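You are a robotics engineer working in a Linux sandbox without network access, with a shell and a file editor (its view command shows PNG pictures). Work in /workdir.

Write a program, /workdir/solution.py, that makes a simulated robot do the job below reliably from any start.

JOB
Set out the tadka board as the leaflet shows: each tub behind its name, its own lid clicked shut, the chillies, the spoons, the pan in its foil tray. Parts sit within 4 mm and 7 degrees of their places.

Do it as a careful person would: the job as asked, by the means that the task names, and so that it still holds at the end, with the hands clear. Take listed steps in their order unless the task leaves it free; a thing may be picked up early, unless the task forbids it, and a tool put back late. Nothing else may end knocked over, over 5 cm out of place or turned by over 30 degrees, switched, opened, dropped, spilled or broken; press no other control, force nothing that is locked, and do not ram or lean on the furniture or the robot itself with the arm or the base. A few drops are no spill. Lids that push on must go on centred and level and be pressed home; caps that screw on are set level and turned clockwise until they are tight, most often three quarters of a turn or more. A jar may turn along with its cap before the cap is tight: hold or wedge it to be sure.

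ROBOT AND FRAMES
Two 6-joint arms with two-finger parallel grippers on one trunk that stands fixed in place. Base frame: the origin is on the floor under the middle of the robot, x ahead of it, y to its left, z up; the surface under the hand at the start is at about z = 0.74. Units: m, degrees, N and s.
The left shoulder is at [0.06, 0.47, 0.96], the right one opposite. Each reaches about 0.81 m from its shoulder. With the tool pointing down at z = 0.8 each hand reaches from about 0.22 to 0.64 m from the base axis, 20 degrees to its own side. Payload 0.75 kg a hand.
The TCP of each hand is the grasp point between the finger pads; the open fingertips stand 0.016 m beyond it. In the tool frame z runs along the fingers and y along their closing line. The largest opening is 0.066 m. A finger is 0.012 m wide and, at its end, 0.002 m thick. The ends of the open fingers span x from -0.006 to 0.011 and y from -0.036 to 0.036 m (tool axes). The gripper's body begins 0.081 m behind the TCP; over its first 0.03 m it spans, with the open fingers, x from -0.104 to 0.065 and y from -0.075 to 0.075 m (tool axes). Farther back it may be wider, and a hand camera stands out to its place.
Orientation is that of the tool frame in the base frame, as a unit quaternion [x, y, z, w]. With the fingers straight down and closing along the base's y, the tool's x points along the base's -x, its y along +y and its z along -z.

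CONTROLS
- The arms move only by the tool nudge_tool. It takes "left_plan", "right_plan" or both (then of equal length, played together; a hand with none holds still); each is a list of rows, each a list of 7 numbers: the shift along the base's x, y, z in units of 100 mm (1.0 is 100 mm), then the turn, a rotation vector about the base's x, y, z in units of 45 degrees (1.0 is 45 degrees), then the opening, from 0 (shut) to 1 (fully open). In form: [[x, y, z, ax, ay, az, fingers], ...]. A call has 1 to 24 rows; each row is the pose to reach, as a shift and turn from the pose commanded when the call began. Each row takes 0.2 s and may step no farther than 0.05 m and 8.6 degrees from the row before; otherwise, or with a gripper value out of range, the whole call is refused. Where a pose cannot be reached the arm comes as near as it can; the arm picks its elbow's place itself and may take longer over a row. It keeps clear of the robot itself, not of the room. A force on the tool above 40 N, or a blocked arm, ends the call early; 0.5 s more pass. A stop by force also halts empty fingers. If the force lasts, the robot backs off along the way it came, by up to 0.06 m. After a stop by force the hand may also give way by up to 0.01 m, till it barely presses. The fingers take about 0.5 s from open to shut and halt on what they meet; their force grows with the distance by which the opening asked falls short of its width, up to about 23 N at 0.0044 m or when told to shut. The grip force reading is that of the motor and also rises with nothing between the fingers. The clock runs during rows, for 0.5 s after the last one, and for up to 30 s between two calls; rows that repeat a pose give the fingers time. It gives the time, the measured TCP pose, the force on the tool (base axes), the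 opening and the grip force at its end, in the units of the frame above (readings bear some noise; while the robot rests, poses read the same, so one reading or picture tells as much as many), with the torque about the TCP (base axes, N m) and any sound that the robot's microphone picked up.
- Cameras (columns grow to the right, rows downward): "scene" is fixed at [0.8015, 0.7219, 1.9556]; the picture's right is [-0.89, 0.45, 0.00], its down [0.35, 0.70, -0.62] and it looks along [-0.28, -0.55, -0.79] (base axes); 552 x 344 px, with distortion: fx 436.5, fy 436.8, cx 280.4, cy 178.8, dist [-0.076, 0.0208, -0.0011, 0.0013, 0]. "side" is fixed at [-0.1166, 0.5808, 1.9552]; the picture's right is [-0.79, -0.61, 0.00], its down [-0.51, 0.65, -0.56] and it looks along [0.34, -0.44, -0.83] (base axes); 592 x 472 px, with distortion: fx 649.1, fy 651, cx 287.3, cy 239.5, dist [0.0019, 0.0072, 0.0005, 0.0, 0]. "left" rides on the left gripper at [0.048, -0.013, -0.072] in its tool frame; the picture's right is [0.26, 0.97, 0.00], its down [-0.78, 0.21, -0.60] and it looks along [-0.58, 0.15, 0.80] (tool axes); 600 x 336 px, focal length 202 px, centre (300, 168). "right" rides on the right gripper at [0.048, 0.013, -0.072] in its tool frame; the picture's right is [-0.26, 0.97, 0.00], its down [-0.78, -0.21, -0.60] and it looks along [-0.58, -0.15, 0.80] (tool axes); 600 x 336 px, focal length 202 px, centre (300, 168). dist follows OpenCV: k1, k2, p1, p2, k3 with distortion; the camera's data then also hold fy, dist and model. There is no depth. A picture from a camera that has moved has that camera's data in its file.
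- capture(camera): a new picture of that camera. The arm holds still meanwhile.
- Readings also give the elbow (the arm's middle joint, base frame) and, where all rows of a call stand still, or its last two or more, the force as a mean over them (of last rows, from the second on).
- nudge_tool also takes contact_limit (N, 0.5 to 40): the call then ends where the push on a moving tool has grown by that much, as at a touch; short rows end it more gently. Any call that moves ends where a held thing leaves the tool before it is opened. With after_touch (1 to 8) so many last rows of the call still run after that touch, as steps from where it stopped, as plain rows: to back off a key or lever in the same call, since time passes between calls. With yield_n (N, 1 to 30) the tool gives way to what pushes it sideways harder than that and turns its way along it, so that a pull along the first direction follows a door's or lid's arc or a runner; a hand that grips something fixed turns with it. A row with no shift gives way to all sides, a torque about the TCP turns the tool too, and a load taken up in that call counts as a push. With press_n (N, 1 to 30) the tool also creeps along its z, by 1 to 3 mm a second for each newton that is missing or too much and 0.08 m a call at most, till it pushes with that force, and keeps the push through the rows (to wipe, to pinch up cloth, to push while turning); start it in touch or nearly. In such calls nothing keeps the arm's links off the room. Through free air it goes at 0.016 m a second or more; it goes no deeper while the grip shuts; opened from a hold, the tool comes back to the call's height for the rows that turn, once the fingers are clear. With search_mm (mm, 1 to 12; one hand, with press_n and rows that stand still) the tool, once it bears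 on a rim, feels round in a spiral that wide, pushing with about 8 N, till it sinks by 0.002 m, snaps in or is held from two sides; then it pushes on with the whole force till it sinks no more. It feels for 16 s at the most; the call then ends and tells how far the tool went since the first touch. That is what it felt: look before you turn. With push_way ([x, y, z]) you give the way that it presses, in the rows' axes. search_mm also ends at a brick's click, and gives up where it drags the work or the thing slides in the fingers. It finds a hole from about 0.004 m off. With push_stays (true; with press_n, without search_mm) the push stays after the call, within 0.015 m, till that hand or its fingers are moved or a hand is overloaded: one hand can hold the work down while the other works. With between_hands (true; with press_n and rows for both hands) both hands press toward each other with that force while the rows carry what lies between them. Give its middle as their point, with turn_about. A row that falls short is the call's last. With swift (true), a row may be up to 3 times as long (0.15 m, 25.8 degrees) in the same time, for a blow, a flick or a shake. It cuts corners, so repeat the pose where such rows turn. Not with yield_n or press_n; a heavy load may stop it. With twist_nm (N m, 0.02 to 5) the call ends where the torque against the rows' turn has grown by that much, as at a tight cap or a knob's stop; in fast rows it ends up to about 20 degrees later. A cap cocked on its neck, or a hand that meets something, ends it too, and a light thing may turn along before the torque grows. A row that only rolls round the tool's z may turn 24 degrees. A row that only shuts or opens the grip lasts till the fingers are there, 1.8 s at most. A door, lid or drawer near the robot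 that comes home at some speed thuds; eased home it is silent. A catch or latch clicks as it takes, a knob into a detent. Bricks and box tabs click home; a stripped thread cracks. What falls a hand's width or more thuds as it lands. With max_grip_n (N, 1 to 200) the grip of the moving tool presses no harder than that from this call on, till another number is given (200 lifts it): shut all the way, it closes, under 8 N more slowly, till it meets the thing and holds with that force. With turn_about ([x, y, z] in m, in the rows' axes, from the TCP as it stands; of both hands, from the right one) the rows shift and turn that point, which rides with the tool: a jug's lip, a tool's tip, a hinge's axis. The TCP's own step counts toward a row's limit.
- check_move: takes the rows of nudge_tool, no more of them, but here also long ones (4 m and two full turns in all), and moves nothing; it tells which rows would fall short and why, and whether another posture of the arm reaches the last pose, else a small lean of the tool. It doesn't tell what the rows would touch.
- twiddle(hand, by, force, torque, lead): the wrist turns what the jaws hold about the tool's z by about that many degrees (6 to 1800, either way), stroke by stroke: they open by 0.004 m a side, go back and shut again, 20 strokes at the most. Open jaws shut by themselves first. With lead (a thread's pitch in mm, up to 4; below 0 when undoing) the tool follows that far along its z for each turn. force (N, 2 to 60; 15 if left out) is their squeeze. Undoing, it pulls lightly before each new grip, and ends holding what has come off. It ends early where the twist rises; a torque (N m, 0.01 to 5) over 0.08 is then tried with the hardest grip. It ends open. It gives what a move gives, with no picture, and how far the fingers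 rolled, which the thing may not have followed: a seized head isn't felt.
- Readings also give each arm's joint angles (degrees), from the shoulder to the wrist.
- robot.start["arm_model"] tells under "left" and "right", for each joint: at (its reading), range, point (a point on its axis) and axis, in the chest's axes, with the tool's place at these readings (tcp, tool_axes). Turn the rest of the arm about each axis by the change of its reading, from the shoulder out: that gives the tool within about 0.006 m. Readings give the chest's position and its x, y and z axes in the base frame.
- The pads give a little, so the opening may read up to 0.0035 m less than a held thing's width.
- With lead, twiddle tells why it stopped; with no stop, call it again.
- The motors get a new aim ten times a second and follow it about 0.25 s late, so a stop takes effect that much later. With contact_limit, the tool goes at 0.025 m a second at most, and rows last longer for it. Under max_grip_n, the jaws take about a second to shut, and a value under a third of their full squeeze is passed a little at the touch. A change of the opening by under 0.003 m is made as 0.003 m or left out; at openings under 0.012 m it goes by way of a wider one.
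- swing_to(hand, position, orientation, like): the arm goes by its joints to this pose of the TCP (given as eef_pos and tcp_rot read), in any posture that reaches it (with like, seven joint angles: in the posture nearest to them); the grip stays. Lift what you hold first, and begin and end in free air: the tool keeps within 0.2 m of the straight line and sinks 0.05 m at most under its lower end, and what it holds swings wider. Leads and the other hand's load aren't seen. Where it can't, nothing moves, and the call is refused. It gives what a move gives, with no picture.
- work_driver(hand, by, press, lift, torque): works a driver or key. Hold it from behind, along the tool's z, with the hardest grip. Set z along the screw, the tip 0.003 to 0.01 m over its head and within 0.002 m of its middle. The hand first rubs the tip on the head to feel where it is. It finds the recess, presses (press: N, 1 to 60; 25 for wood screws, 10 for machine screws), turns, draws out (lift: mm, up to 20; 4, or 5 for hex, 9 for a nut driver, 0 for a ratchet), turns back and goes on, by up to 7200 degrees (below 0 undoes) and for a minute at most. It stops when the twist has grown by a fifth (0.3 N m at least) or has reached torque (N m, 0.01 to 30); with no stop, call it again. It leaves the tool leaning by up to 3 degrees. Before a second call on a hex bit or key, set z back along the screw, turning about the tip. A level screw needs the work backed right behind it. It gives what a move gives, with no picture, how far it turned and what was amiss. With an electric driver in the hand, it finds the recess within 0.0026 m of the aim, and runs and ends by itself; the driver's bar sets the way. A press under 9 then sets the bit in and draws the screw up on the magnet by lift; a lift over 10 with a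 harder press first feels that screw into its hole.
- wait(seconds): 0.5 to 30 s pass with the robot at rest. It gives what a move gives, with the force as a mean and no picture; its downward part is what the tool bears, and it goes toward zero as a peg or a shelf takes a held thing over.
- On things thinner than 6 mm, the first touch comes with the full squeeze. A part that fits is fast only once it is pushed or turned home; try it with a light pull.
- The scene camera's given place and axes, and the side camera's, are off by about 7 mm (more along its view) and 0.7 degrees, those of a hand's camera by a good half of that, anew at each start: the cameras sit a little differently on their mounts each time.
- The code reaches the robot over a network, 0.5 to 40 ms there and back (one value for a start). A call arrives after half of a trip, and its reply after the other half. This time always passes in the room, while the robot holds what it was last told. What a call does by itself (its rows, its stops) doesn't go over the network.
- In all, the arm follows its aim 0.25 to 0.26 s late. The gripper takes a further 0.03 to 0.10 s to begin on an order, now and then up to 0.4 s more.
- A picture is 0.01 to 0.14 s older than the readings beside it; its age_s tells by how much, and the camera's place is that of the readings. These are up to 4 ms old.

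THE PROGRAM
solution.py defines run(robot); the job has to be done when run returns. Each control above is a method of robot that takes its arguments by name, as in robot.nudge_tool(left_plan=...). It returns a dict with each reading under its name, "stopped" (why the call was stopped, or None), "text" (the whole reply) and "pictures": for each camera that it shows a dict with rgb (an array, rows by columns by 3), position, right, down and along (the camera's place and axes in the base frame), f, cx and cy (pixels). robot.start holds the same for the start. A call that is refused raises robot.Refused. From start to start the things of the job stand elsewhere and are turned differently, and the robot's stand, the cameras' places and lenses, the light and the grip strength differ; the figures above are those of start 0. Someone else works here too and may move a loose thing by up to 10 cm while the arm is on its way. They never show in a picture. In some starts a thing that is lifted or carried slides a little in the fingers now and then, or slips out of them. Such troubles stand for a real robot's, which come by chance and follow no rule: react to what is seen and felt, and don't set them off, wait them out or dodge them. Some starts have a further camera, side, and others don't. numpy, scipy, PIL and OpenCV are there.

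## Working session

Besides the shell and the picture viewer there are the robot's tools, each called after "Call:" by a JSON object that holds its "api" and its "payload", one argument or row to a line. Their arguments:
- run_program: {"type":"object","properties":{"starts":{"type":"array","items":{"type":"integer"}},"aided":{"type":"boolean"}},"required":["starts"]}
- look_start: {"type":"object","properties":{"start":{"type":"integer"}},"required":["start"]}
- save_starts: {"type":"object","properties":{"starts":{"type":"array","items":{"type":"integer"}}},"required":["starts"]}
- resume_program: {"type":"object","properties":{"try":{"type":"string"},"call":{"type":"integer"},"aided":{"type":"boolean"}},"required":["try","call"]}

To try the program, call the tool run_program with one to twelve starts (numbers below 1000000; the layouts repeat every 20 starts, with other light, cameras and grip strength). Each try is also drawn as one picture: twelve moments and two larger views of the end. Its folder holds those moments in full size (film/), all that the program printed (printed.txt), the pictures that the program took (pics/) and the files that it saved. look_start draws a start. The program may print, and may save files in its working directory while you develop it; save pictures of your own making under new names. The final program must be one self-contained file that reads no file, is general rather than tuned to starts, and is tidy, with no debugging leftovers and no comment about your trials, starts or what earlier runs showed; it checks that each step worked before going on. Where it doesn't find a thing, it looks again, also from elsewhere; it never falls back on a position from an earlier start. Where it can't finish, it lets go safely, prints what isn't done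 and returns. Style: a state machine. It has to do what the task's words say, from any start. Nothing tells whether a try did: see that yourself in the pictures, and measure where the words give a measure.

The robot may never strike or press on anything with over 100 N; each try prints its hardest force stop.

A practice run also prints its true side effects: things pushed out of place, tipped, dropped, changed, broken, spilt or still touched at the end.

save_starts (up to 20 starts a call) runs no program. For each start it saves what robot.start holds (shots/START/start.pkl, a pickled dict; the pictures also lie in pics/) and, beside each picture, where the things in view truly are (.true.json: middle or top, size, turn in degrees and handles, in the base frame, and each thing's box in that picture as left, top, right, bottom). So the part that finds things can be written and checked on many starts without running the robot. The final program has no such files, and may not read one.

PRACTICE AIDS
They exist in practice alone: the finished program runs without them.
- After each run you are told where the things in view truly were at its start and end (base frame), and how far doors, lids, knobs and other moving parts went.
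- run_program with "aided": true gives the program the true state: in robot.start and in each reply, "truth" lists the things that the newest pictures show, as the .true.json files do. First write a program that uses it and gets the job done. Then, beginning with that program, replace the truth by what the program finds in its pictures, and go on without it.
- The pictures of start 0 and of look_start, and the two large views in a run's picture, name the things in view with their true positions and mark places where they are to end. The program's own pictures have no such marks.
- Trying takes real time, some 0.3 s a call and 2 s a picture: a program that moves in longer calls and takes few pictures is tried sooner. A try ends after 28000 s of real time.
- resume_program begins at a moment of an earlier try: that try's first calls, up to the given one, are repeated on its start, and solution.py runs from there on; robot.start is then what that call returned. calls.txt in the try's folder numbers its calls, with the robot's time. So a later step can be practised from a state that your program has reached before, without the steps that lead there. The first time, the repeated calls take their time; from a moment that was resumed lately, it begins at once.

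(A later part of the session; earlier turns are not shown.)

Call:
{"api": "run_program", "payload": {
  "starts": [140,143,144,145,146,151,152,153,155,156,157,159],
  "aided": false
}}

```text
start 140: the program ran to its end; ended at 892 s after 680 calls; force stops 0; side effects: none; picture: runs/079_start140/film.png
truly, at the start (base frame, m): tadka board middle [0.444, -0.033, 0.771], turned -92.0 degrees; ghee tub middle [0.54, -0.243, 0.773], turned -62.0 degrees; hing tub middle [0.477, -0.245, 0.773], turned -90.0 degrees; cumin tub middle [0.56, -0.391, 0.773], turned 8.0 degrees; mustard tub middle [0.477, -0.325, 0.773], turned -90.0 degrees; garlic tub middle [0.477, -0.405, 0.773], turned -90.0 degrees; turmeric tub middle [0.557, -0.325, 0.773], turned -90.0 degrees; large ghee spoon middle [0.573, 0.24, 0.818], turned -85.0 degrees; medium cumin spoon middle [0.561, 0.343, 0.811], turned -85.0 degrees; small hing spoon middle [0.563, 0.291, 0.806], turned -85.0 degrees; foil drip tray middle [0.455, 0.338, 0.762], turned -85.0 degrees; black tadka pan middle [0.333, 0.282, 0.77], turned -77.0 degrees; whole chilli middle [0.401, 0.198, 0.755], turned -94.0 degrees; whole chilli middle [0.453, 0.202, 0.755], turned -85.0 degrees; whole chilli middle [0.505, 0.207, 0.755], turned -76.0 degrees; yellow lid middle [0.317, -0.325, 0.755], turned 90.0 degrees
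truly, at the end (base frame, m): tadka board middle [0.444, -0.033, 0.771], turned -92.0 degrees; ghee tub middle [0.533, -0.074, 0.776], turned -93.0 degrees; hing tub middle [0.532, -0.146, 0.776], turned -91.0 degrees; cumin tub middle [0.456, -0.071, 0.776], turned -90.0 degrees; mustard tub middle [0.452, -0.142, 0.776], turned -92.0 degrees; garlic tub middle [0.376, -0.067, 0.776], turned -93.0 degrees; turmeric tub middle [0.374, -0.14, 0.776], turned -91.0 degrees; large ghee spoon middle [0.57, 0.082, 0.833], turned -92.0 degrees; medium cumin spoon middle [0.566, 0.034, 0.826], turned -92.0 degrees; small hing spoon middle [0.562, -0.005, 0.821], turned -92.0 degrees; foil drip tray middle [0.386, 0.041, 0.766], turned 122.0 degrees; black tadka pan middle [0.34, 0.042, 0.778], turned 178.0 degrees; whole chilli middle [0.496, -0.002, 0.774], turned -1.0 degrees; whole chilli middle [0.498, 0.039, 0.774], turned -3.0 degrees; whole chilli middle [0.5, 0.079, 0.774], turned -2.0 degrees; yellow lid middle [0.533, -0.074, 0.797], turned -46.0 degrees
The tadka board is set out.

start 143: the program ran to its end; ended at 1040 s after 779 calls; force stops 0; side effects: none; picture: runs/079_start143/film.png
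truly, at the start (base frame, m): tadka board middle [0.54, 0.015, 0.771], turned -90.0 degrees; ghee tub middle [0.597, -0.182, 0.773], turned 69.0 degrees; hing tub middle [0.517, -0.19, 0.773], turned -26.0 degrees; cumin tub middle [0.607, -0.355, 0.773], turned -90.0 degrees; mustard tub middle [0.527, -0.275, 0.773], turned -90.0 degrees; garlic tub middle [0.527, -0.355, 0.773], turned -90.0 degrees; turmeric tub middle [0.607, -0.275, 0.773], turned -90.0 degrees; large ghee spoon middle [0.617, 0.27, 0.818], turned -88.0 degrees; medium cumin spoon middle [0.611, 0.374, 0.811], turned -88.0 degrees; small hing spoon middle [0.61, 0.322, 0.806], turned -88.0 degrees; foil drip tray middle [0.505, 0.375, 0.762], turned -88.0 degrees; black tadka pan middle [0.38, 0.326, 0.77], turned -80.0 degrees; whole chilli middle [0.443, 0.238, 0.755], turned -97.0 degrees; whole chilli middle [0.495, 0.239, 0.755], turned -88.0 degrees; whole chilli middle [0.548, 0.241, 0.755], turned -79.0 degrees; yellow lid middle [0.38, -0.278, 0.755], turned 94.0 degrees
truly, at the end (base frame, m): tadka board middle [0.419, 0.001, 0.771], turned -89.0 degrees; ghee tub middle [0.512, -0.035, 0.776], turned -90.0 degrees; hing tub middle [0.513, -0.107, 0.776], turned -89.0 degrees; cumin tub middle [0.432, -0.036, 0.776], turned -89.0 degrees; mustard tub middle [0.431, -0.108, 0.776], turned -90.0 degrees; garlic tub middle [0.353, -0.038, 0.776], turned -91.0 degrees; turmeric tub middle [0.353, -0.109, 0.776], turned -88.0 degrees; large ghee spoon middle [0.54, 0.121, 0.833], turned -89.0 degrees; medium cumin spoon middle [0.538, 0.073, 0.826], turned -89.0 degrees; small hing spoon middle [0.534, 0.033, 0.821], turned -91.0 degrees; foil drip tray middle [0.357, 0.072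, 0.766], turned 125.0 degrees; black tadka pan middle [0.311, 0.071, 0.777], turned -179.0 degrees; whole chilli middle [0.471, 0.074, 0.774], turned 1.0 degrees; whole chilli middle [0.468, 0.115, 0.774], turned 1.0 degrees; whole chilli middle [0.47, 0.034, 0.774], turned 0.0 degrees; yellow lid middle [0.512, -0.035, 0.797], turned -40.0 degrees
The tadka board is set out.

start 144: the program ran to its end; ended at 2380 s after 1500 calls; force stops 0; side effects: none; picture: runs/079_start144/film.png
truly, at the start (base frame, m): tadka board middle [0.483, -0.023, 0.771], turned -88.0 degrees; ghee tub middle [0.545, -0.25, 0.773], turned -92.0 degrees; hing tub middle [0.465, -0.248, 0.773], turned -92.0 degrees; cumin tub middle [0.54, -0.41, 0.773], turned -92.0 degrees; mustard tub middle [0.454, -0.319, 0.773], turned -154.0 degrees; garlic tub middle [0.461, -0.407, 0.773], turned -92.0 degrees; turmeric tub middle [0.543, -0.33, 0.773], turned -92.0 degrees; large ghee spoon middle [0.563, 0.216, 0.818], turned -93.0 degrees; medium cumin spoon middle [0.566, 0.32, 0.811], turned -93.0 degrees; small hing spoon middle [0.561, 0.268, 0.806], turned -93.0 degrees; foil drip tray middle [0.461, 0.33, 0.762], turned -93.0 degrees; black tadka pan middle [0.332, 0.292, 0.77], turned -85.0 degrees; whole chilli middle [0.387, 0.199, 0.755], turned -102.0 degrees; whole chilli middle [0.439, 0.196, 0.755], turned -93.0 degrees; whole chilli middle [0.492, 0.193, 0.755], turned -84.0 degrees; yellow lid middle [0.303, -0.323, 0.755], turned 88.0 degrees
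truly, at the end (base frame, m): tadka board middle [0.408, -0.011, 0.771], turned -88.0 degrees; ghee tub middle [0.501, -0.046, 0.776], turned -89.0 degrees; hing tub middle [0.503, -0.119, 0.776], turned -88.0 degrees; cumin tub middle [0.421, -0.048, 0.776], turned -90.0 degrees; mustard tub middle [0.422, -0.122, 0.776], turned -90.0 degrees; garlic tub middle [0.341, -0.053, 0.776], turned -91.0 degrees; turmeric tub middle [0.344, -0.124, 0.776], turned -86.0 degrees; large ghee spoon middle [0.527, 0.112, 0.833], turned -88.0 degrees; medium cumin spoon middle [0.524, 0.066, 0.827], turned -88.0 degrees; small hing spoon middle [0.522, 0.023, 0.821], turned -88.0 degrees; foil drip tray middle [0.341, 0.056, 0.771], turned 147.0 degrees; black tadka pan middle [0.332, 0.292, 0.77], turned -85.0 degrees; whole chilli middle [0.459, 0.063, 0.774], turned 1.0 degrees; whole chilli middle [0.342, 0.011, 0.758], turned -11.0 degrees; whole chilli middle [0.459, 0.104, 0.774], turned 1.0 degrees; yellow lid middle [0.501, -0.046, 0.797], turned -46.0 degrees
er it into its place and let go (right chilli): stopped in row 1 (left hand): the held thing left the tool; the commanded pose is now the measured one
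to a safe stand after a setback (right chilli): stopped in row 1 (left hand): the held thing left the tool; the commanded pose is now the measured one
choose the hand, the grasp and the way (right chilli): no grasp will do
choose the hand, the grasp and the way (right chilli): no grasp will do
~~~~~~~~^^^^^^^^^^^^^^^^^^^^^^^^^^^^^^^^^^^^^^^^^^^^^^^^^^^^
  File "solution.py", line 1381, in move
    self.send(aims)
    ~~~~~~~~~^^^^^^
  File "solution.py", line 1367, in send
    self.read(self.robot.nudge_tool(**{self.hand + "_plan": self.rows(batch)}, **options))
              ~~~~~~~~~~~~~~~~~~~~~^^^^^^^^^^^^^^^^^^^^^^^^^^^^^^^^^^^^^^^^^^^^^^^^^^^^^^
  File "solution.py", line 2543, in call
    if len(s.log)>globals().get('_MAX',2500): raise RuntimeError('too many calls')
                                              ^^^^^^^^^^^^^^^^^^^^^^^^^^^^^^^^^^^^
RuntimeError: too many calls

start 145: the program ran to its end; ended at 1964 s after 1483 calls; force stops 0; side effects: none; picture: runs/079_start145/film.png
truly, at the start (base frame, m): tadka board middle [0.411, 0.019, 0.771], turned -88.0 degrees; ghee tub middle [0.557, -0.195, 0.773], turned -90.0 degrees; hing tub middle [0.477, -0.195, 0.773], turned -90.0 degrees; cumin tub middle [0.557, -0.355, 0.773], turned -90.0 degrees; mustard tub middle [0.477, -0.275, 0.773], turned -90.0 degrees; garlic tub middle [0.476, -0.341, 0.773], turned 32.0 degrees; turmeric tub middle [0.568, -0.278, 0.773], turned 163.0 degrees; large ghee spoon middle [0.576, 0.284, 0.818], turned -89.0 degrees; medium cumin spoon middle [0.571, 0.388, 0.811], turned -89.0 degrees; small hing spoon middle [0.57, 0.336, 0.806], turned -89.0 degrees; foil drip tray middle [0.466, 0.39, 0.762], turned -89.0 degrees; black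 tadka pan middle [0.34, 0.344, 0.77], turned -81.0 degrees; whole chilli middle [0.401, 0.255, 0.755], turned -98.0 degrees; whole chilli middle [0.454, 0.255, 0.755], turned -89.0 degrees; whole chilli middle [0.506, 0.256, 0.755], turned -80.0 degrees; yellow lid middle [0.317, -0.275, 0.755], turned 90.0 degrees
truly, at the end (base frame, m): tadka board middle [0.402, 0.027, 0.771], turned -88.0 degrees; ghee tub middle [0.493, -0.008, 0.776], turned -89.0 degrees; hing tub middle [0.496, -0.079, 0.776], turned -91.0 degrees; cumin tub middle [0.416, -0.01, 0.776], turned -88.0 degrees; mustard tub middle [0.416, -0.081, 0.776], turned -88.0 degrees; garlic tub middle [0.336, -0.013, 0.776], turned -90.0 degrees; turmeric tub middle [0.338, -0.084, 0.776], turned -87.0 degrees; large ghee spoon middle [0.52, 0.15, 0.833], turned -88.0 degrees; medium cumin spoon middle [0.519, 0.105, 0.826], turned -88.0 degrees; small hing spoon middle [0.518, 0.062, 0.821], turned -88.0 degrees; foil drip tray middle [0.339, 0.097, 0.766], turned 126.0 degrees; black tadka pan middle [0.29, 0.096, 0.778], turned -178.0 degrees; whole chilli middle [0.453, 0.06, 0.774], turned 2.0 degrees; whole chilli middle [0.452, 0.101, 0.774], turned 2.0 degrees; whole chilli middle [0.451, 0.14, 0.774], turned 3.0 degrees; yellow lid middle [0.493, -0.008, 0.797], turned -40.0 degrees
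The tadka board is set out.

start 146: the program ran to its end; ended at 1313 s after 952 calls; force stops 0; side effects: none; picture: runs/079_start146/film.png
truly, at the start (base frame, m): tadka board middle [0.569, -0.021, 0.771], turned 176.0 degrees; ghee tub middle [0.672, -0.231, 0.773], turned -33.0 degrees; hing tub middle [0.577, -0.245, 0.773], turned -90.0 degrees; cumin tub middle [0.657, -0.405, 0.773], turned -90.0 degrees; mustard tub middle [0.577, -0.325, 0.773], turned -90.0 degrees; garlic tub middle [0.577, -0.405, 0.773], turned -90.0 degrees; turmeric tub middle [0.656, -0.338, 0.773], turned -123.0 degrees; large ghee spoon middle [0.674, 0.264, 0.818], turned -90.0 degrees; medium cumin spoon middle [0.672, 0.368, 0.811], turned -90.0 degrees; small hing spoon middle [0.67, 0.316, 0.806], turned -90.0 degrees; foil drip tray middle [0.567, 0.373, 0.762], turned -90.0 degrees; black tadka pan middle [0.44, 0.329, 0.77], turned -82.0 degrees; whole chilli middle [0.499, 0.239, 0.755], turned -99.0 degrees; whole chilli middle [0.552, 0.238, 0.755], turned -90.0 degrees; whole chilli middle [0.604, 0.238, 0.755], turned -81.0 degrees; yellow lid middle [0.417, -0.325, 0.755], turned 90.0 degrees
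truly, at the end (base frame, m): tadka board middle [0.415, -0.014, 0.771], turned -92.0 degrees; ghee tub middle [0.506, -0.055, 0.776], turned -92.0 degrees; hing tub middle [0.504, -0.126, 0.776], turned -91.0 degrees; cumin tub middle [0.424, -0.054, 0.776], turned -91.0 degrees; mustard tub middle [0.424, -0.124, 0.776], turned -92.0 degrees; garlic tub middle [0.346, -0.05, 0.776], turned -92.0 degrees; turmeric tub middle [0.345, -0.122, 0.776], turned -89.0 degrees; large ghee spoon middle [0.54, 0.102, 0.833], turned -92.0 degrees; medium cumin spoon middle [0.536, 0.054, 0.827], turned -92.0 degrees; small hing spoon middle [0.532, 0.013, 0.821], turned -91.0 degrees; foil drip tray middle [0.356, 0.059, 0.766], turned 33.0 degrees; black tadka pan middle [0.31, 0.06, 0.778], turned 179.0 degrees; whole chilli middle [0.469, 0.017, 0.774], turned -2.0 degrees; whole chilli middle [0.468, 0.057, 0.774], turned -2.0 degrees; whole chilli middle [0.471, 0.097, 0.774], turned -2.0 degrees; yellow lid middle [0.506, -0.055, 0.797], turned -92.0 degrees
The tadka board is set out.

start 151: the program ran to its end; ended at 995 s after 697 calls; force stops 0; side effects: none; picture: runs/079_start151/film.png
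truly, at the start (base frame, m): tadka board middle [0.455, -0.073, 0.771], turned -90.0 degrees; ghee tub middle [0.579, -0.28, 0.773], turned -90.0 degrees; hing tub middle [0.499, -0.28, 0.773], turned -90.0 degrees; cumin tub middle [0.579, -0.44, 0.773], turned -90.0 degrees; mustard tub middle [0.499, -0.36, 0.773], turned -90.0 degrees; garlic tub middle [0.499, -0.44, 0.773], turned -90.0 degrees; turmeric tub middle [0.579, -0.36, 0.773], turned -90.0 degrees; large ghee spoon middle [0.559, 0.217, 0.818], turned -88.0 degrees; medium cumin spoon middle [0.553, 0.32, 0.811], turned -88.0 degrees; small hing spoon middle [0.553, 0.268, 0.806], turned -88.0 degrees; foil drip tray middle [0.447, 0.321, 0.762], turned -88.0 degrees; black tadka pan middle [0.323, 0.271, 0.77], turned -80.0 degrees; whole chilli middle [0.386, 0.183, 0.755], turned -97.0 degrees; whole chilli middle [0.438, 0.185, 0.755], turned -88.0 degrees; whole chilli middle [0.491, 0.187, 0.755], turned -79.0 degrees; yellow lid middle [0.349, -0.349, 0.755], turned -90.0 degrees
truly, at the end (base frame, m): tadka board middle [0.407, -0.026, 0.771], turned -91.0 degrees; ghee tub middle [0.499, -0.064, 0.776], turned -91.0 degrees; hing tub middle [0.499, -0.137, 0.776], turned -89.0 degrees; cumin tub middle [0.418, -0.065, 0.776], turned -89.0 degrees; mustard tub middle [0.416, -0.136, 0.776], turned -92.0 degrees; garlic tub middle [0.34, -0.062, 0.776], turned -93.0 degrees; turmeric tub middle [0.339, -0.135, 0.776], turned -90.0 degrees; large ghee spoon middle [0.531, 0.091, 0.833], turned -91.0 degrees; medium cumin spoon middle [0.527, 0.044, 0.826], turned -91.0 degrees; small hing spoon middle [0.524, 0.004, 0.821], turned -90.0 degrees; foil drip tray middle [0.347, 0.046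, 0.766], turned 124.0 degrees; black tadka pan middle [0.299, 0.047, 0.778], turned 179.0 degrees; whole chilli middle [0.46, 0.048, 0.774], turned -1.0 degrees; whole chilli middle [0.459, 0.005, 0.774], turned 0.0 degrees; whole chilli middle [0.459, 0.086, 0.774], turned 0.0 degrees; yellow lid middle [0.499, -0.064, 0.797], turned 87.0 degrees
The tadka board is set out.

start 152: the program ran to its end; ended at 1020 s after 798 calls; force stops 0; side effects: none; picture: runs/079_start152/film.png
truly, at the start (base frame, m): tadka board middle [0.529, 0.029, 0.771], turned -94.0 degrees; ghee tub middle [0.668, -0.198, 0.773], turned -90.0 degrees; hing tub middle [0.588, -0.198, 0.773], turned -90.0 degrees; cumin tub middle [0.654, -0.344, 0.773], turned -86.0 degrees; mustard tub middle [0.597, -0.271, 0.773], turned -52.0 degrees; garlic tub middle [0.574, -0.363, 0.773], turned 16.0 degrees; turmeric tub middle [0.667, -0.278, 0.773], turned -90.0 degrees; large ghee spoon middle [0.654, 0.281, 0.818], turned -90.0 degrees; medium cumin spoon middle [0.651, 0.385, 0.811], turned -90.0 degrees; small hing spoon middle [0.649, 0.333, 0.806], turned -90.0 degrees; foil drip tray middle [0.545, 0.388, 0.762], turned -90.0 degrees; black tadka pan middle [0.419, 0.343, 0.77], turned -82.0 degrees; whole chilli middle [0.479, 0.253, 0.755], turned -99.0 degrees; whole chilli middle [0.532, 0.253, 0.755], turned -90.0 degrees; whole chilli middle [0.584, 0.253, 0.755], turned -81.0 degrees; yellow lid middle [0.427, -0.277, 0.755], turned 90.0 degrees
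truly, at the end (base frame, m): tadka board middle [0.454, 0.002, 0.771], turned -90.0 degrees; ghee tub middle [0.546, -0.036, 0.776], turned -88.0 degrees; hing tub middle [0.545, -0.109, 0.776], turned -90.0 degrees; cumin tub middle [0.467, -0.034, 0.776], turned -89.0 degrees; mustard tub middle [0.467, -0.108, 0.776], turned -91.0 degrees; garlic tub middle [0.387, -0.034, 0.776], turned -91.0 degrees; turmeric tub middle [0.387, -0.107, 0.776], turned -90.0 degrees; large ghee spoon middle [0.576, 0.122, 0.833], turned -90.0 degrees; medium cumin spoon middle [0.573, 0.072, 0.826], turned -90.0 degrees; small hing spoon middle [0.57, 0.034, 0.821], turned -90.0 degrees; foil drip tray middle [0.393, 0.074, 0.766], turned 124.0 degrees; black tadka pan middle [0.347, 0.073, 0.777], turned -180.0 degrees; whole chilli middle [0.505, 0.075, 0.774], turned 0.0 degrees; whole chilli middle [0.506, 0.113, 0.774], turned -1.0 degrees; whole chilli middle [0.505, 0.034, 0.774], turned 0.0 degrees; yellow lid middle [0.546, -0.036, 0.797], turned -37.0 degrees
The tadka board is set out.

start 153: the program ran to its end; ended at 1492 s after 1114 calls; force stops 0; side effects: none; picture: runs/079_start153/film.png
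truly, at the start (base frame, m): tadka board middle [0.464, 0.018, 0.771], turned -93.0 degrees; ghee tub middle [0.557, -0.195, 0.773], turned -90.0 degrees; hing tub middle [0.477, -0.195, 0.773], turned -90.0 degrees; cumin tub middle [0.576, -0.364, 0.773], turned -120.0 degrees; mustard tub middle [0.477, -0.275, 0.773], turned -90.0 degrees; garlic tub middle [0.477, -0.355, 0.773], turned -90.0 degrees; turmeric tub middle [0.566, -0.26, 0.773], turned -47.0 degrees; large ghee spoon middle [0.579, 0.289, 0.818], turned -89.0 degrees; medium cumin spoon middle [0.574, 0.393, 0.811], turned -89.0 degrees; small hing spoon middle [0.573, 0.341, 0.806], turned -89.0 degrees; foil drip tray middle [0.469, 0.394, 0.762], turned -89.0 degrees; black tadka pan middle [0.343, 0.346, 0.77], turned -81.0 degrees; whole chilli middle [0.405, 0.258, 0.755], turned -98.0 degrees; whole chilli middle [0.458, 0.259, 0.755], turned -89.0 degrees; whole chilli middle [0.51, 0.26, 0.755], turned -80.0 degrees; yellow lid middle [0.317, -0.275, 0.755], turned 90.0 degrees
truly, at the end (base frame, m): tadka board middle [0.402, 0.017, 0.771], turned -90.0 degrees; ghee tub middle [0.495, -0.021, 0.776], turned -91.0 degrees; hing tub middle [0.494, -0.095, 0.776], turned -89.0 degrees; cumin tub middle [0.415, -0.021, 0.776], turned -90.0 degrees; mustard tub middle [0.413, -0.094, 0.776], turned -91.0 degrees; garlic tub middle [0.334, -0.021, 0.776], turned -91.0 degrees; turmeric tub middle [0.335, -0.094, 0.776], turned -90.0 degrees; large ghee spoon middle [0.525, 0.136, 0.833], turned -90.0 degrees; medium cumin spoon middle [0.522, 0.088, 0.826], turned -90.0 degrees; small hing spoon middle [0.52, 0.047, 0.821], turned -90.0 degrees; foil drip tray middle [0.342, 0.088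, 0.766], turned -78.0 degrees; black tadka pan middle [0.294, 0.089, 0.777], turned -180.0 degrees; whole chilli middle [0.454, 0.09, 0.774], turned 0.0 degrees; whole chilli middle [0.456, 0.127, 0.774], turned 2.0 degrees; whole chilli middle [0.453, 0.047, 0.774], turned 1.0 degrees; yellow lid middle [0.495, -0.021, 0.797], turned -44.0 degrees
The tadka board is set out.

start 155: the program ran to its end; ended at 1325 s after 943 calls; force stops 0; side effects: none; picture: runs/079_start155/film.png
truly, at the start (base frame, m): tadka board middle [0.509, 0.029, 0.771], turned -86.0 degrees; ghee tub middle [0.568, -0.183, 0.773], turned 162.0 degrees; hing tub middle [0.482, -0.184, 0.773], turned 76.0 degrees; cumin tub middle [0.557, -0.355, 0.773], turned -90.0 degrees; mustard tub middle [0.483, -0.262, 0.773], turned 36.0 degrees; garlic tub middle [0.477, -0.355, 0.773], turned -90.0 degrees; turmeric tub middle [0.557, -0.275, 0.773], turned -90.0 degrees; large ghee spoon middle [0.694, 0.278, 0.743], turned -78.0 degrees; medium cumin spoon middle [0.571, 0.388, 0.811], turned -92.0 degrees; small hing spoon middle [0.567, 0.336, 0.806], turned -92.0 degrees; foil drip tray middle [0.465, 0.396, 0.762], turned -92.0 degrees; black tadka pan middle [0.338, 0.355, 0.77], turned -84.0 degrees; whole chilli middle [0.395, 0.263, 0.755], turned -101.0 degrees; whole chilli middle [0.447, 0.261, 0.755], turned -92.0 degrees; whole chilli middle [0.499, 0.259, 0.755], turned -83.0 degrees; yellow lid middle [0.317, -0.275, 0.755], turned 90.0 degrees
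truly, at the end (base frame, m): tadka board middle [0.424, 0.008, 0.771], turned -89.0 degrees; ghee tub middle [0.518, -0.029, 0.776], turned -86.0 degrees; hing tub middle [0.518, -0.1, 0.776], turned -89.0 degrees; cumin tub middle [0.438, -0.029, 0.776], turned -86.0 degrees; mustard tub middle [0.437, -0.103, 0.776], turned -90.0 degrees; garlic tub middle [0.357, -0.032, 0.776], turned -89.0 degrees; turmeric tub middle [0.359, -0.105, 0.776], turned -86.0 degrees; large ghee spoon middle [0.544, 0.129, 0.833], turned -89.0 degrees; medium cumin spoon middle [0.542, 0.081, 0.826], turned -89.0 degrees; small hing spoon middle [0.54, 0.04, 0.821], turned -89.0 degrees; foil drip tray middle [0.362, 0.079, 0.765], turned -145.0 degrees; black tadka pan middle [0.314, 0.077, 0.777], turned -179.0 degrees; whole chilli middle [0.475, 0.041, 0.774], turned 1.0 degrees; whole chilli middle [0.474, 0.122, 0.774], turned 1.0 degrees; whole chilli middle [0.475, 0.083, 0.774], turned 1.0 degrees; yellow lid middle [0.518, -0.029, 0.797], turned -32.0 degrees
The tadka board is set out.

start 156: the program ran to its end; ended at 995 s after 731 calls; force stops 0; side effects: none; picture: runs/079_start156/film.png
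truly, at the start (base frame, m): tadka board middle [0.468, 0.032, 0.771], turned -89.0 degrees; ghee tub middle [0.568, -0.199, 0.773], turned -91.0 degrees; hing tub middle [0.469, -0.2, 0.773], turned -169.0 degrees; cumin tub middle [0.564, -0.359, 0.773], turned -91.0 degrees; mustard tub middle [0.486, -0.278, 0.773], turned -91.0 degrees; garlic tub middle [0.484, -0.357, 0.773], turned -91.0 degrees; turmeric tub middle [0.557, -0.266, 0.773], turned 49.0 degrees; large ghee spoon middle [0.552, 0.276, 0.818], turned -91.0 degrees; medium cumin spoon middle [0.551, 0.38, 0.811], turned -91.0 degrees; small hing spoon middle [0.548, 0.328, 0.806], turned -91.0 degrees; foil drip tray middle [0.445, 0.385, 0.762], turned -91.0 degrees; black tadka pan middle [0.318, 0.342, 0.77], turned -83.0 degrees; whole chilli middle [0.377, 0.252, 0.755], turned -100.0 degrees; whole chilli middle [0.429, 0.251, 0.755], turned -91.0 degrees; whole chilli middle [0.482, 0.25, 0.755], turned -82.0 degrees; yellow lid middle [0.326, -0.274, 0.755], turned 89.0 degrees
truly, at the end (base frame, m): tadka board middle [0.408, 0.013, 0.771], turned -90.0 degrees; ghee tub middle [0.5, -0.025, 0.776], turned -89.0 degrees; hing tub middle [0.501, -0.097, 0.776], turned -87.0 degrees; cumin tub middle [0.422, -0.024, 0.776], turned -90.0 degrees; mustard tub middle [0.42, -0.097, 0.776], turned -90.0 degrees; garlic tub middle [0.34, -0.027, 0.776], turned -90.0 degrees; turmeric tub middle [0.342, -0.097, 0.776], turned -88.0 degrees; large ghee spoon middle [0.529, 0.133, 0.833], turned -90.0 degrees; medium cumin spoon middle [0.527, 0.084, 0.826], turned -90.0 degrees; small hing spoon middle [0.525, 0.045, 0.821], turned -90.0 degrees; foil drip tray middle [0.347, 0.084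, 0.766], turned -100.0 degrees; black tadka pan middle [0.301, 0.082, 0.777], turned -180.0 degrees; whole chilli middle [0.459, 0.047, 0.774], turned 1.0 degrees; whole chilli middle [0.459, 0.087, 0.774], turned 0.0 degrees; whole chilli middle [0.458, 0.124, 0.774], turned 0.0 degrees; yellow lid middle [0.5, -0.025, 0.797], turned -46.0 degrees
The tadka board is set out.

start 157: the program ran to its end; ended at 1496 s after 1111 calls; force stops 0; side effects: none; picture: runs/079_start157/film.png
truly, at the start (base frame, m): tadka board middle [0.485, -0.03, 0.771], turned -93.0 degrees; ghee tub middle [0.607, -0.245, 0.773], turned -90.0 degrees; hing tub middle [0.533, -0.255, 0.773], turned -15.0 degrees; cumin tub middle [0.607, -0.405, 0.773], turned -90.0 degrees; mustard tub middle [0.527, -0.325, 0.773], turned -90.0 degrees; garlic tub middle [0.527, -0.405, 0.773], turned -90.0 degrees; turmeric tub middle [0.618, -0.327, 0.773], turned -98.0 degrees; large ghee spoon middle [0.621, 0.26, 0.818], turned -87.0 degrees; medium cumin spoon middle [0.612, 0.364, 0.811], turned -87.0 degrees; small hing spoon middle [0.612, 0.312, 0.806], turned -87.0 degrees; foil drip tray middle [0.506, 0.361, 0.762], turned -87.0 degrees; black tadka pan middle [0.383, 0.309, 0.77], turned -79.0 degrees; whole chilli middle [0.448, 0.223, 0.755], turned -96.0 degrees; whole chilli middle [0.51, 0.22, 0.755], turned -98.0 degrees; whole chilli middle [0.552, 0.229, 0.755], turned -78.0 degrees; yellow lid middle [0.367, -0.325, 0.755], turned 90.0 degrees
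truly, at the end (base frame, m): tadka board middle [0.407, -0.003, 0.771], turned -94.0 degrees; ghee tub middle [0.495, -0.049, 0.776], turned -96.0 degrees; hing tub middle [0.493, -0.118, 0.776], turned -94.0 degrees; cumin tub middle [0.418, -0.041, 0.776], turned -93.0 degrees; mustard tub middle [0.412, -0.114, 0.776], turned -94.0 degrees; garlic tub middle [0.337, -0.038, 0.776], turned -95.0 degrees; turmeric tub middle [0.332, -0.107, 0.776], turned -93.0 degrees; large ghee spoon middle [0.537, 0.107, 0.833], turned -94.0 degrees; medium cumin spoon middle [0.532, 0.06, 0.826], turned -94.0 degrees; small hing spoon middle [0.526, 0.019, 0.821], turned -94.0 degrees; foil drip tray middle [0.352, 0.072, 0.765], turned 53.0 degrees; black tadka pan middle [0.305, 0.075, 0.777], turned 177.0 degrees; whole chilli middle [0.462, 0.026, 0.774], turned -4.0 degrees; whole chilli middle [0.463, 0.066, 0.774], turned -4.0 degrees; whole chilli middle [0.467, 0.106, 0.774], turned -4.0 degrees; yellow lid middle [0.495, -0.049, 0.797], turned -50.0 degrees
The tadka board is set out.

start 159: the program ran to its end; ended at 1077 s after 740 calls; force stops 0; side effects: none; picture: runs/079_start159/film.png
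truly, at the start (base frame, m): tadka board middle [0.433, -0.08, 0.771], turned -92.0 degrees; ghee tub middle [0.557, -0.295, 0.773], turned -90.0 degrees; hing tub middle [0.484, -0.312, 0.773], turned 102.0 degrees; cumin tub middle [0.567, -0.465, 0.773], turned 152.0 degrees; mustard tub middle [0.477, -0.375, 0.773], turned -90.0 degrees; garlic tub middle [0.482, -0.444, 0.773], turned -144.0 degrees; turmeric tub middle [0.557, -0.375, 0.773], turned -90.0 degrees; large ghee spoon middle [0.581, 0.171, 0.818], turned -88.0 degrees; medium cumin spoon middle [0.575, 0.275, 0.811], turned -88.0 degrees; small hing spoon middle [0.574, 0.223, 0.806], turned -88.0 degrees; foil drip tray middle [0.469, 0.275, 0.762], turned -88.0 degrees; black tadka pan middle [0.344, 0.226, 0.77], turned -80.0 degrees; whole chilli middle [0.407, 0.138, 0.755], turned -97.0 degrees; whole chilli middle [0.46, 0.14, 0.755], turned -88.0 degrees; whole chilli middle [0.512, 0.142, 0.755], turned -79.0 degrees; yellow lid middle [0.317, -0.375, 0.755], turned 90.0 degrees
truly, at the end (base frame, m): tadka board middle [0.413, -0.066, 0.771], turned -93.0 degrees; ghee tub middle [0.504, -0.108, 0.776], turned -92.0 degrees; hing tub middle [0.499, -0.181, 0.776], turned -91.0 degrees; cumin tub middle [0.424, -0.104, 0.776], turned -93.0 degrees; mustard tub middle [0.419, -0.176, 0.776], turned -94.0 degrees; garlic tub middle [0.345, -0.099, 0.776], turned -95.0 degrees; turmeric tub middle [0.341, -0.172, 0.776], turned -91.0 degrees; large ghee spoon middle [0.542, 0.05, 0.833], turned -93.0 degrees; medium cumin spoon middle [0.537, -0.002, 0.826], turned -93.0 degrees; small hing spoon middle [0.533, -0.042, 0.821], turned -93.0 degrees; foil drip tray middle [0.357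, 0.009, 0.766], turned 121.0 degrees; black tadka pan middle [0.31, 0.01, 0.778], turned 177.0 degrees; whole chilli middle [0.472, 0.043, 0.774], turned -2.0 degrees; whole chilli middle [0.467, -0.038, 0.774], turned -3.0 degrees; whole chilli middle [0.469, 0.004, 0.774], turned -3.0 degrees; yellow lid middle [0.504, -0.108, 0.797], turned -88.0 degrees
The tadka board is set out.
```

```bash
cd /workdir; for s in 140 143 144 145 146 151 152 153 155 156 157 159; do echo -n "$s: "; for k in GRASP COAX ALIGN PRESS RECOVER FIND LOST '!!'; do echo -n "$k $(grep -c -- "^ *$k" runs/079_start$s/log.txt) "; done; tail -1 runs/079_start$s/log.txt; done; bash dev/lg.sh 079_start144 | awk '/chilli/{f=1} f' | cut -c1-190 | head -70
```

```text
140: GRASP 20 COAX 1 ALIGN 0 PRESS 6 RECOVER 0 FIND 1 LOST 1 !! 0 real 962s
143: GRASP 22 COAX 1 ALIGN 0 PRESS 6 RECOVER 0 FIND 0 LOST 0 !! 0 real 1105s
144: GRASP 26 COAX 6 ALIGN 0 PRESS 6 RECOVER 7 FIND 12 LOST 6 !! 8 real 2488s
145: GRASP 26 COAX 16 ALIGN 2 PRESS 6 RECOVER 0 FIND 1 LOST 1 !! 0 real 2139s
146: GRASP 23 COAX 6 ALIGN 0 PRESS 6 RECOVER 0 FIND 0 LOST 0 !! 0 real 1452s
151: GRASP 21 COAX 1 ALIGN 0 PRESS 6 RECOVER 0 FIND 0 LOST 0 !! 0 real 1060s
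152: GRASP 21 COAX 1 ALIGN 1 PRESS 6 RECOVER 0 FIND 0 LOST 0 !! 0 real 1121s
153: GRASP 22 COAX 10 ALIGN 0 PRESS 6 RECOVER 0 FIND 0 LOST 0 !! 0 real 1648s
155: GRASP 22 COAX 6 ALIGN 1 PRESS 6 RECOVER 0 FIND 0 LOST 0 !! 0 real 1485s
156: GRASP 20 COAX 2 ALIGN 0 PRESS 6 RECOVER 0 FIND 0 LOST 0 !! 0 real 1088s
157: GRASP 23 COAX 7 ALIGN 0 PRESS 6 RECOVER 0 FIND 0 LOST 0 !! 0 real 1657s
159: GRASP 22 COAX 1 ALIGN 0 PRESS 6 RECOVER 0 FIND 0 LOST 0 !! 0 real 1166s
  refit left chilli p88 ok 0.81/53 change r[ 0.   0.  -0.5] s[ 0.7  0.3 -0.2] 
GRASP left chilli #387 t561
  held p89 0.73/30 r[-10.5   0.  -28.9] s[ 0.8  0.  -0.3] w 18.2 board 0.47/38 
  w 18.2 g 4.5
  held p90 0.88/32 r[-0.3 -0.2 -0.9] s[-0.2 -0.1  0.1] w 18.2 board 0.99/175 
  held p91 1.00/33 r[0.  0.3 0.2] s[ 0.2  0.1 -1.3] w 18.2 board 0.99/163 
  lower [0. 0.] -> 2.1 r[0.  0.1 0.2] s[ 0.7 -0.2 -1.4] [0.4, 1.2, 1.0]
  refit left chilli p92 ok ... change r[ 4.3  8.5 -2.2] s[-16.9   2.8   0.7] miss r[-8.4  4.5 -2.2] s[ -3.1 -16.9   0.7] 
  refit left chilli p94 ok ... change r[-3.5  9.  -1.1] s[-17.4   1.9   2. ] miss r[-9.1 -3.3 -1.1] s[ -2.2 -17.4   2. ] 
  left head 0->1 lean 4 off 0mm 0d cpu 0.5
  refit left chilli p95 ok 0.89/55 change r[ 0.  -0.  -0.7] s[-0.3  0.1 -0.1] miss r[-9.1 -3.2 -1.8] s[ -2.3 -17.8   2. ] 
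GRASP left chilli #417 t601
  held p96 0.96/27 r[0.  0.  1.5] s[-1.1  0.2 -0.1] w 18.2 board 1.00/135 
  w 18.2 g 4.0
  held p97 0.88/26 r[ 0.1 -0.4  1.2] s[ 0.5 -0.1  0.4] w 18.2 board 1.00/142 
  held p98 0.96/26 r[-0.1 -0.   0.4] s[ 0.3 -0.2  0. ] w 18.2 board 0.98/130 
  lower [0. 0.] -> 3.5 r[-0.1 -0.1  0.2] s[0.5 1.  0. ] [1.7, -1.2, 1.2]
  refit left chilli p99 ok 0.85/54 change r[ 0.   0.  -1.9] s[-0.5  1.4  0. ] miss r[-0.   0.  -1.9] s[-1.4 -0.4  0. ] 
  left head -103->1 lean 30 off 0mm 0d cpu 0.5
  refit middle chilli p100 ok 0.93/45 change r[ 0.  -0.  -0.2] s[ 0.2 -0.1 -0.2] 
GRASP middle chilli #434 t623
  held p101 0.65/23 r[1.6 0.1 2.8] s[-0.8  0.4  0.4] w 18.2 board 0.93/121 
  w 18.2 g 3.7
  held p102 0.95/22 r[-0.3  1.6 -0.6] s[0.2 0.1 0.4] w 18.2 board 0.98/172 
  held p103 1.00/22 r[-0.   1.3 -0.2] s[0.1 0.  0.8] w 18.2 board 0.96/155 
  lower [0. 0.] -> 7.5 r[-0.2 -0.2  0.3] s[ 0.3 -0.2  4. ] [-0.8, 0.8, 1.5]
  refit middle chilli p104 ok 0.82/44 change r[-0.   0.   1.3] s[-1.2 -2.8 -0.3] miss r[-0.  -0.   1.3] s[ 2.8 -1.2 -0.3] 
  refit middle chilli p106 ok 0.82/153 change r[-0.   0.   2.5] s[-0.8 -2.7  0. ] miss r[-0.  -0.   2.5] s[ 2.7 -0.9  0. ] 
  left head 4->1 lean 10 off 0mm 0d cpu 0.4
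  refit middle chilli p107 ok 0.85/55 change r[-0.   0.  -1.5] s[-0.7 -0.1 -0.1] miss r[-0.  -0.   0.9] s[ 2.7 -1.6 -0.1] 
GRASP middle chilli #462 t659
  held p108 0.97/29 r[-0.1  0.1 -0.7] s[-2.9  0.1  0.6] w 17.9 board 0.99/165 
  w 17.9 g 5.7
  held p109 0.97/29 r[-0.2  0.5 -0.9] s[0.3 0.  0.3] w 17.9 board 0.99/160 
  held p110 0.90/29 r[-0.2  1.1 -0.7] s[ 0.4 -0.  -0.4] w 17.9 board 0.99/163 
  lower [0. 0.] -> 8.4 r[-0.4 -0.2  0.1] s[ 0.9 -0.4  4.9] [0.4, -0.4, 1.4]
  refit middle chilli p111 ok 0.85/54 change r[ 0.  -0.  -0.9] s[-1.3  0.3 -0.1] miss r[ 0.  -0.  -0.9] s[-0.4 -1.3 -0.1] 
  left head -94->1 lean 20 off 0mm 0d cpu 0.5
  refit right chilli p112 ok 0.94/50 change r[ 0.  -0.   0.2] s[-0.2  0.4 -0.3] 
GRASP right chilli #486 t684
  held p113 0.85/26 r[ 0.1 -0.1  0.1] s[-0.4  0.4  0. ] w 18.2 board 0.95/111 
  w 18.2 g 4.6
  held p114 0.84/25 r[-0.3  1.  -1. ] s[-0.3 -0.   0.5] w 18.2 board 0.96/144 
  held p115 0.92/25 r[0.1 1.  0.5] s[-0.1  0.  -0.2] w 18.2 board 0.98/125 
  lower [0. 0.] -> 2.9 r[-0.2  0.1  0.1] s[-0.4 -0.1 -0.6] [0.2, -0.3, 1.5]
RECOVER right chilli #502 t709
UNTANGLE right chilli #506 t717
RECOVER right chilli #508 t719
  left head 1->1 lean 20 off 0mm 0d cpu 0.3
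  refit right chilli p116 FAIL ... change r[0. 0. 0.] s[0. 0. 0.] miss r[ 0.  0. -0.] s[0. 0. 0.] 
  LOST right chilli
FIND right chilli #510 t721
  refit right chilli p119 FAIL ... change r[0. 0. 0.] s[0. 0. 0.] miss r[ 0.  0. -0.] s[ 0. -0.  0.] 
  search right chilli None 
  missing ['right chilli'] cpu 3
FIND right chilli #516 t728
  search right chilli [ 763. -580.  772.] tilt 0
  missing [] cpu 9
  !! Setback no grasp will do
RECOVER right chilli #562 t816
  LOST right chilli
  !! Setback no grasp will do
RECOVER right chilli #562 t816
FIND right chilli #562 t816
  search right chilli [ 702. -545.  765.] tilt 0
  missing [] cpu 9
  right head -51->37 lean 30 off 0mm 0d cpu 11.0
  refit right chilli p160 FAIL ... change r[0. 0. 0.] s[0. 0. 0.] 
  LOST right chilli
FIND right chilli #612 t959
```

View /workdir/runs/079_start144/film.png

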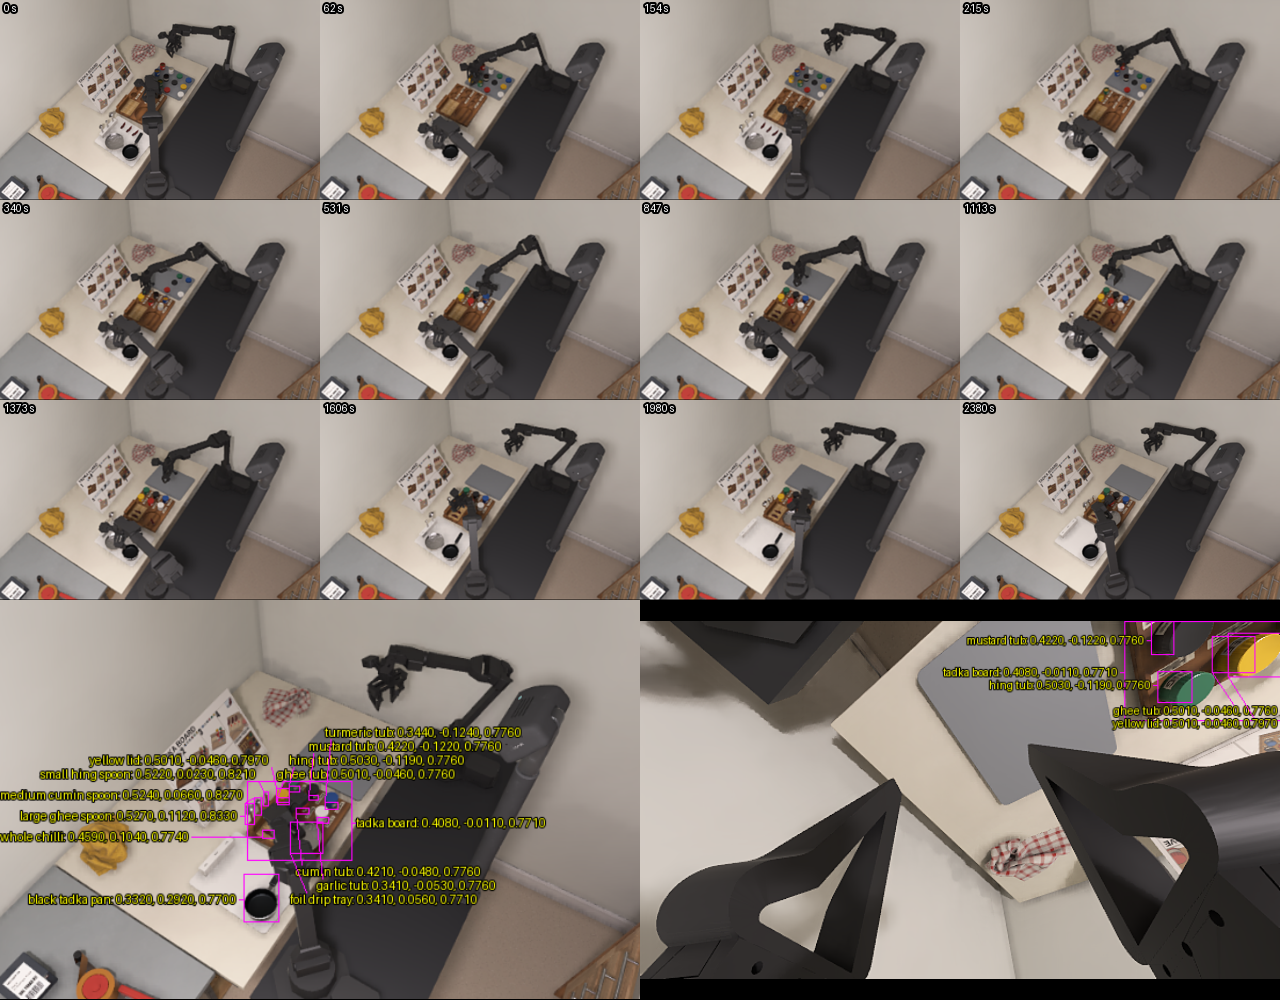

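```bash
cd /workdir/dev; python3 calls.py 079_start144 496 510 2>&1 | cut -c1-220; grep -n "EVENT" ../runs/079_start144/log.txt | head; bash lg.sh 079_start144 | grep -A200 "FIND right chilli #612" | grep "search\|LOST\|refit right\|!!" | cut -c1-150 | head -30
```

```text
496 l 1 d [ 1.6  1.3 -1.4] pos [453.6  14.8 798. ] F [0.0, -0.2, 1.1] w 18.2 g 4.3  
497 l 1 d [ 2.  -1.9 11.4] pos [453.5  15.7 798.8] F [-1.0, 1.2, -0.5] w 18.2 g 4.3  
498 capture
499 l 1 d [-0.4  0.2 -7.9] pos [454.7  15.2 798.8] F [-4.1, 5.4, 0.6] w 18.2 g 4.4  
500 l 1 d [ -2.3   2.1 -10.9] pos [454.   15.7 791.4] F [0.2, -0.3, 1.5] w 18.2 g 4.1  
501 l 2 d [0. 0. 0.] pos [454.   15.9 789.5] F [-2.3, 3.3, 3.6] w 20.5 g 0.0  
502 l 1 d [0. 0. 0.] pos [454.4  16.1 789.4] F [-1.8, 2.9, 1.1] w 15.2 g 32.6 stopped in row 1 (left hand): the held t 
503 l 1 d [0. 0. 0.] pos [454.4  16.  789.4] F [-1.6, 2.2, 0.4] w 15.2 g 32.6  
504 l 2 d [0. 0. 0.] pos [454.2  16.  789.4] F [0.5, -2.2, -0.3] w 20.1 g 0.1  
505 l 1 d [0. 0. 0.] pos [454.8  16.6 789.7] F [1.3, -2.2, -0.4] w 16.0 g 30.2  
506 l 4 d [-19.9   0.5  52. ] pos [454.7  16.6 789.6] F [1.6, -2.7, 0.0] w 15.6 g 30.3 stopped in row 1 (left hand): the held t 
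507 l 3 d [  0.   0. 100.] pos [452.5  16.4 875.2] F [0.7, -0.4, -2.0] w 15.6 g 29.4  
508  
509 l 6 d [  90.1  -29.6 -115.9] pos [436.5  19.7 842.8] F [-3.5, 4.3, 0.2] w 65.7 g 0.1  
510 capture
279:  EVENT left stopped in row 1 (left hand): the held thing left the tool None
282:  EVENT left stopped in row 1 (left hand): the held thing left the tool None
444:  EVENT right stopped in row 3 (right hand): the held thing left the tool None
  refit right chilli p163 FAIL  change r[0. 0. 0.] s[0. 0. 0.] miss r[ 0.  0. -0.] s[ 0. -0.  0.] 
  search right chilli None 
  search right chilli [ 696. -507.  740.] tilt 0
  refit right chilli p184 FAIL ... change r[0. 0. 0.] s[0. 0. 0.] 
  LOST right chilli
  refit right chilli p187 FAIL  change r[0. 0. 0.] s[0. 0. 0.] miss r[ 0.  0. -0.] s[ 0. -0.  0.] 
  search right chilli None 
  search right chilli [ 779. -563.  770.] tilt 0
  !! Setback no grasp will do
  !! Setback no grasp will do
  LOST right chilli
  !! Setback no grasp will do
  refit right chilli p209 FAIL  change r[0. 0. 0.] s[0. 0. 0.] miss r[ 0.  0. -0.] s[ 0. -0.  0.] 
  search right chilli None 
  search right chilli [ 701. -545.  764.] tilt 0
  refit right chilli p230 FAIL ... change r[0. 0. 0.] s[0. 0. 0.] 
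  LOST right chilli
  refit right chilli p233 FAIL  change r[0. 0. 0.] s[0. 0. 0.] miss r[ 0.  0. -0.] s[-0.  0.  0.] 
  search right chilli None 
  refit right chilli p253 FAIL ... change r[0. 0. 0.] s[0. 0. 0.] miss r[ 0.  0. -0.] s[0. 0. 0.] 
  search right chilli None 
  refit right chilli p273 FAIL ... change r[0. 0. 0.] s[0. 0. 0.] miss r[ 0.  0. -0.] s[ 0. -0.  0.] 
  search right chilli None 
  !! RuntimeError too many calls
```

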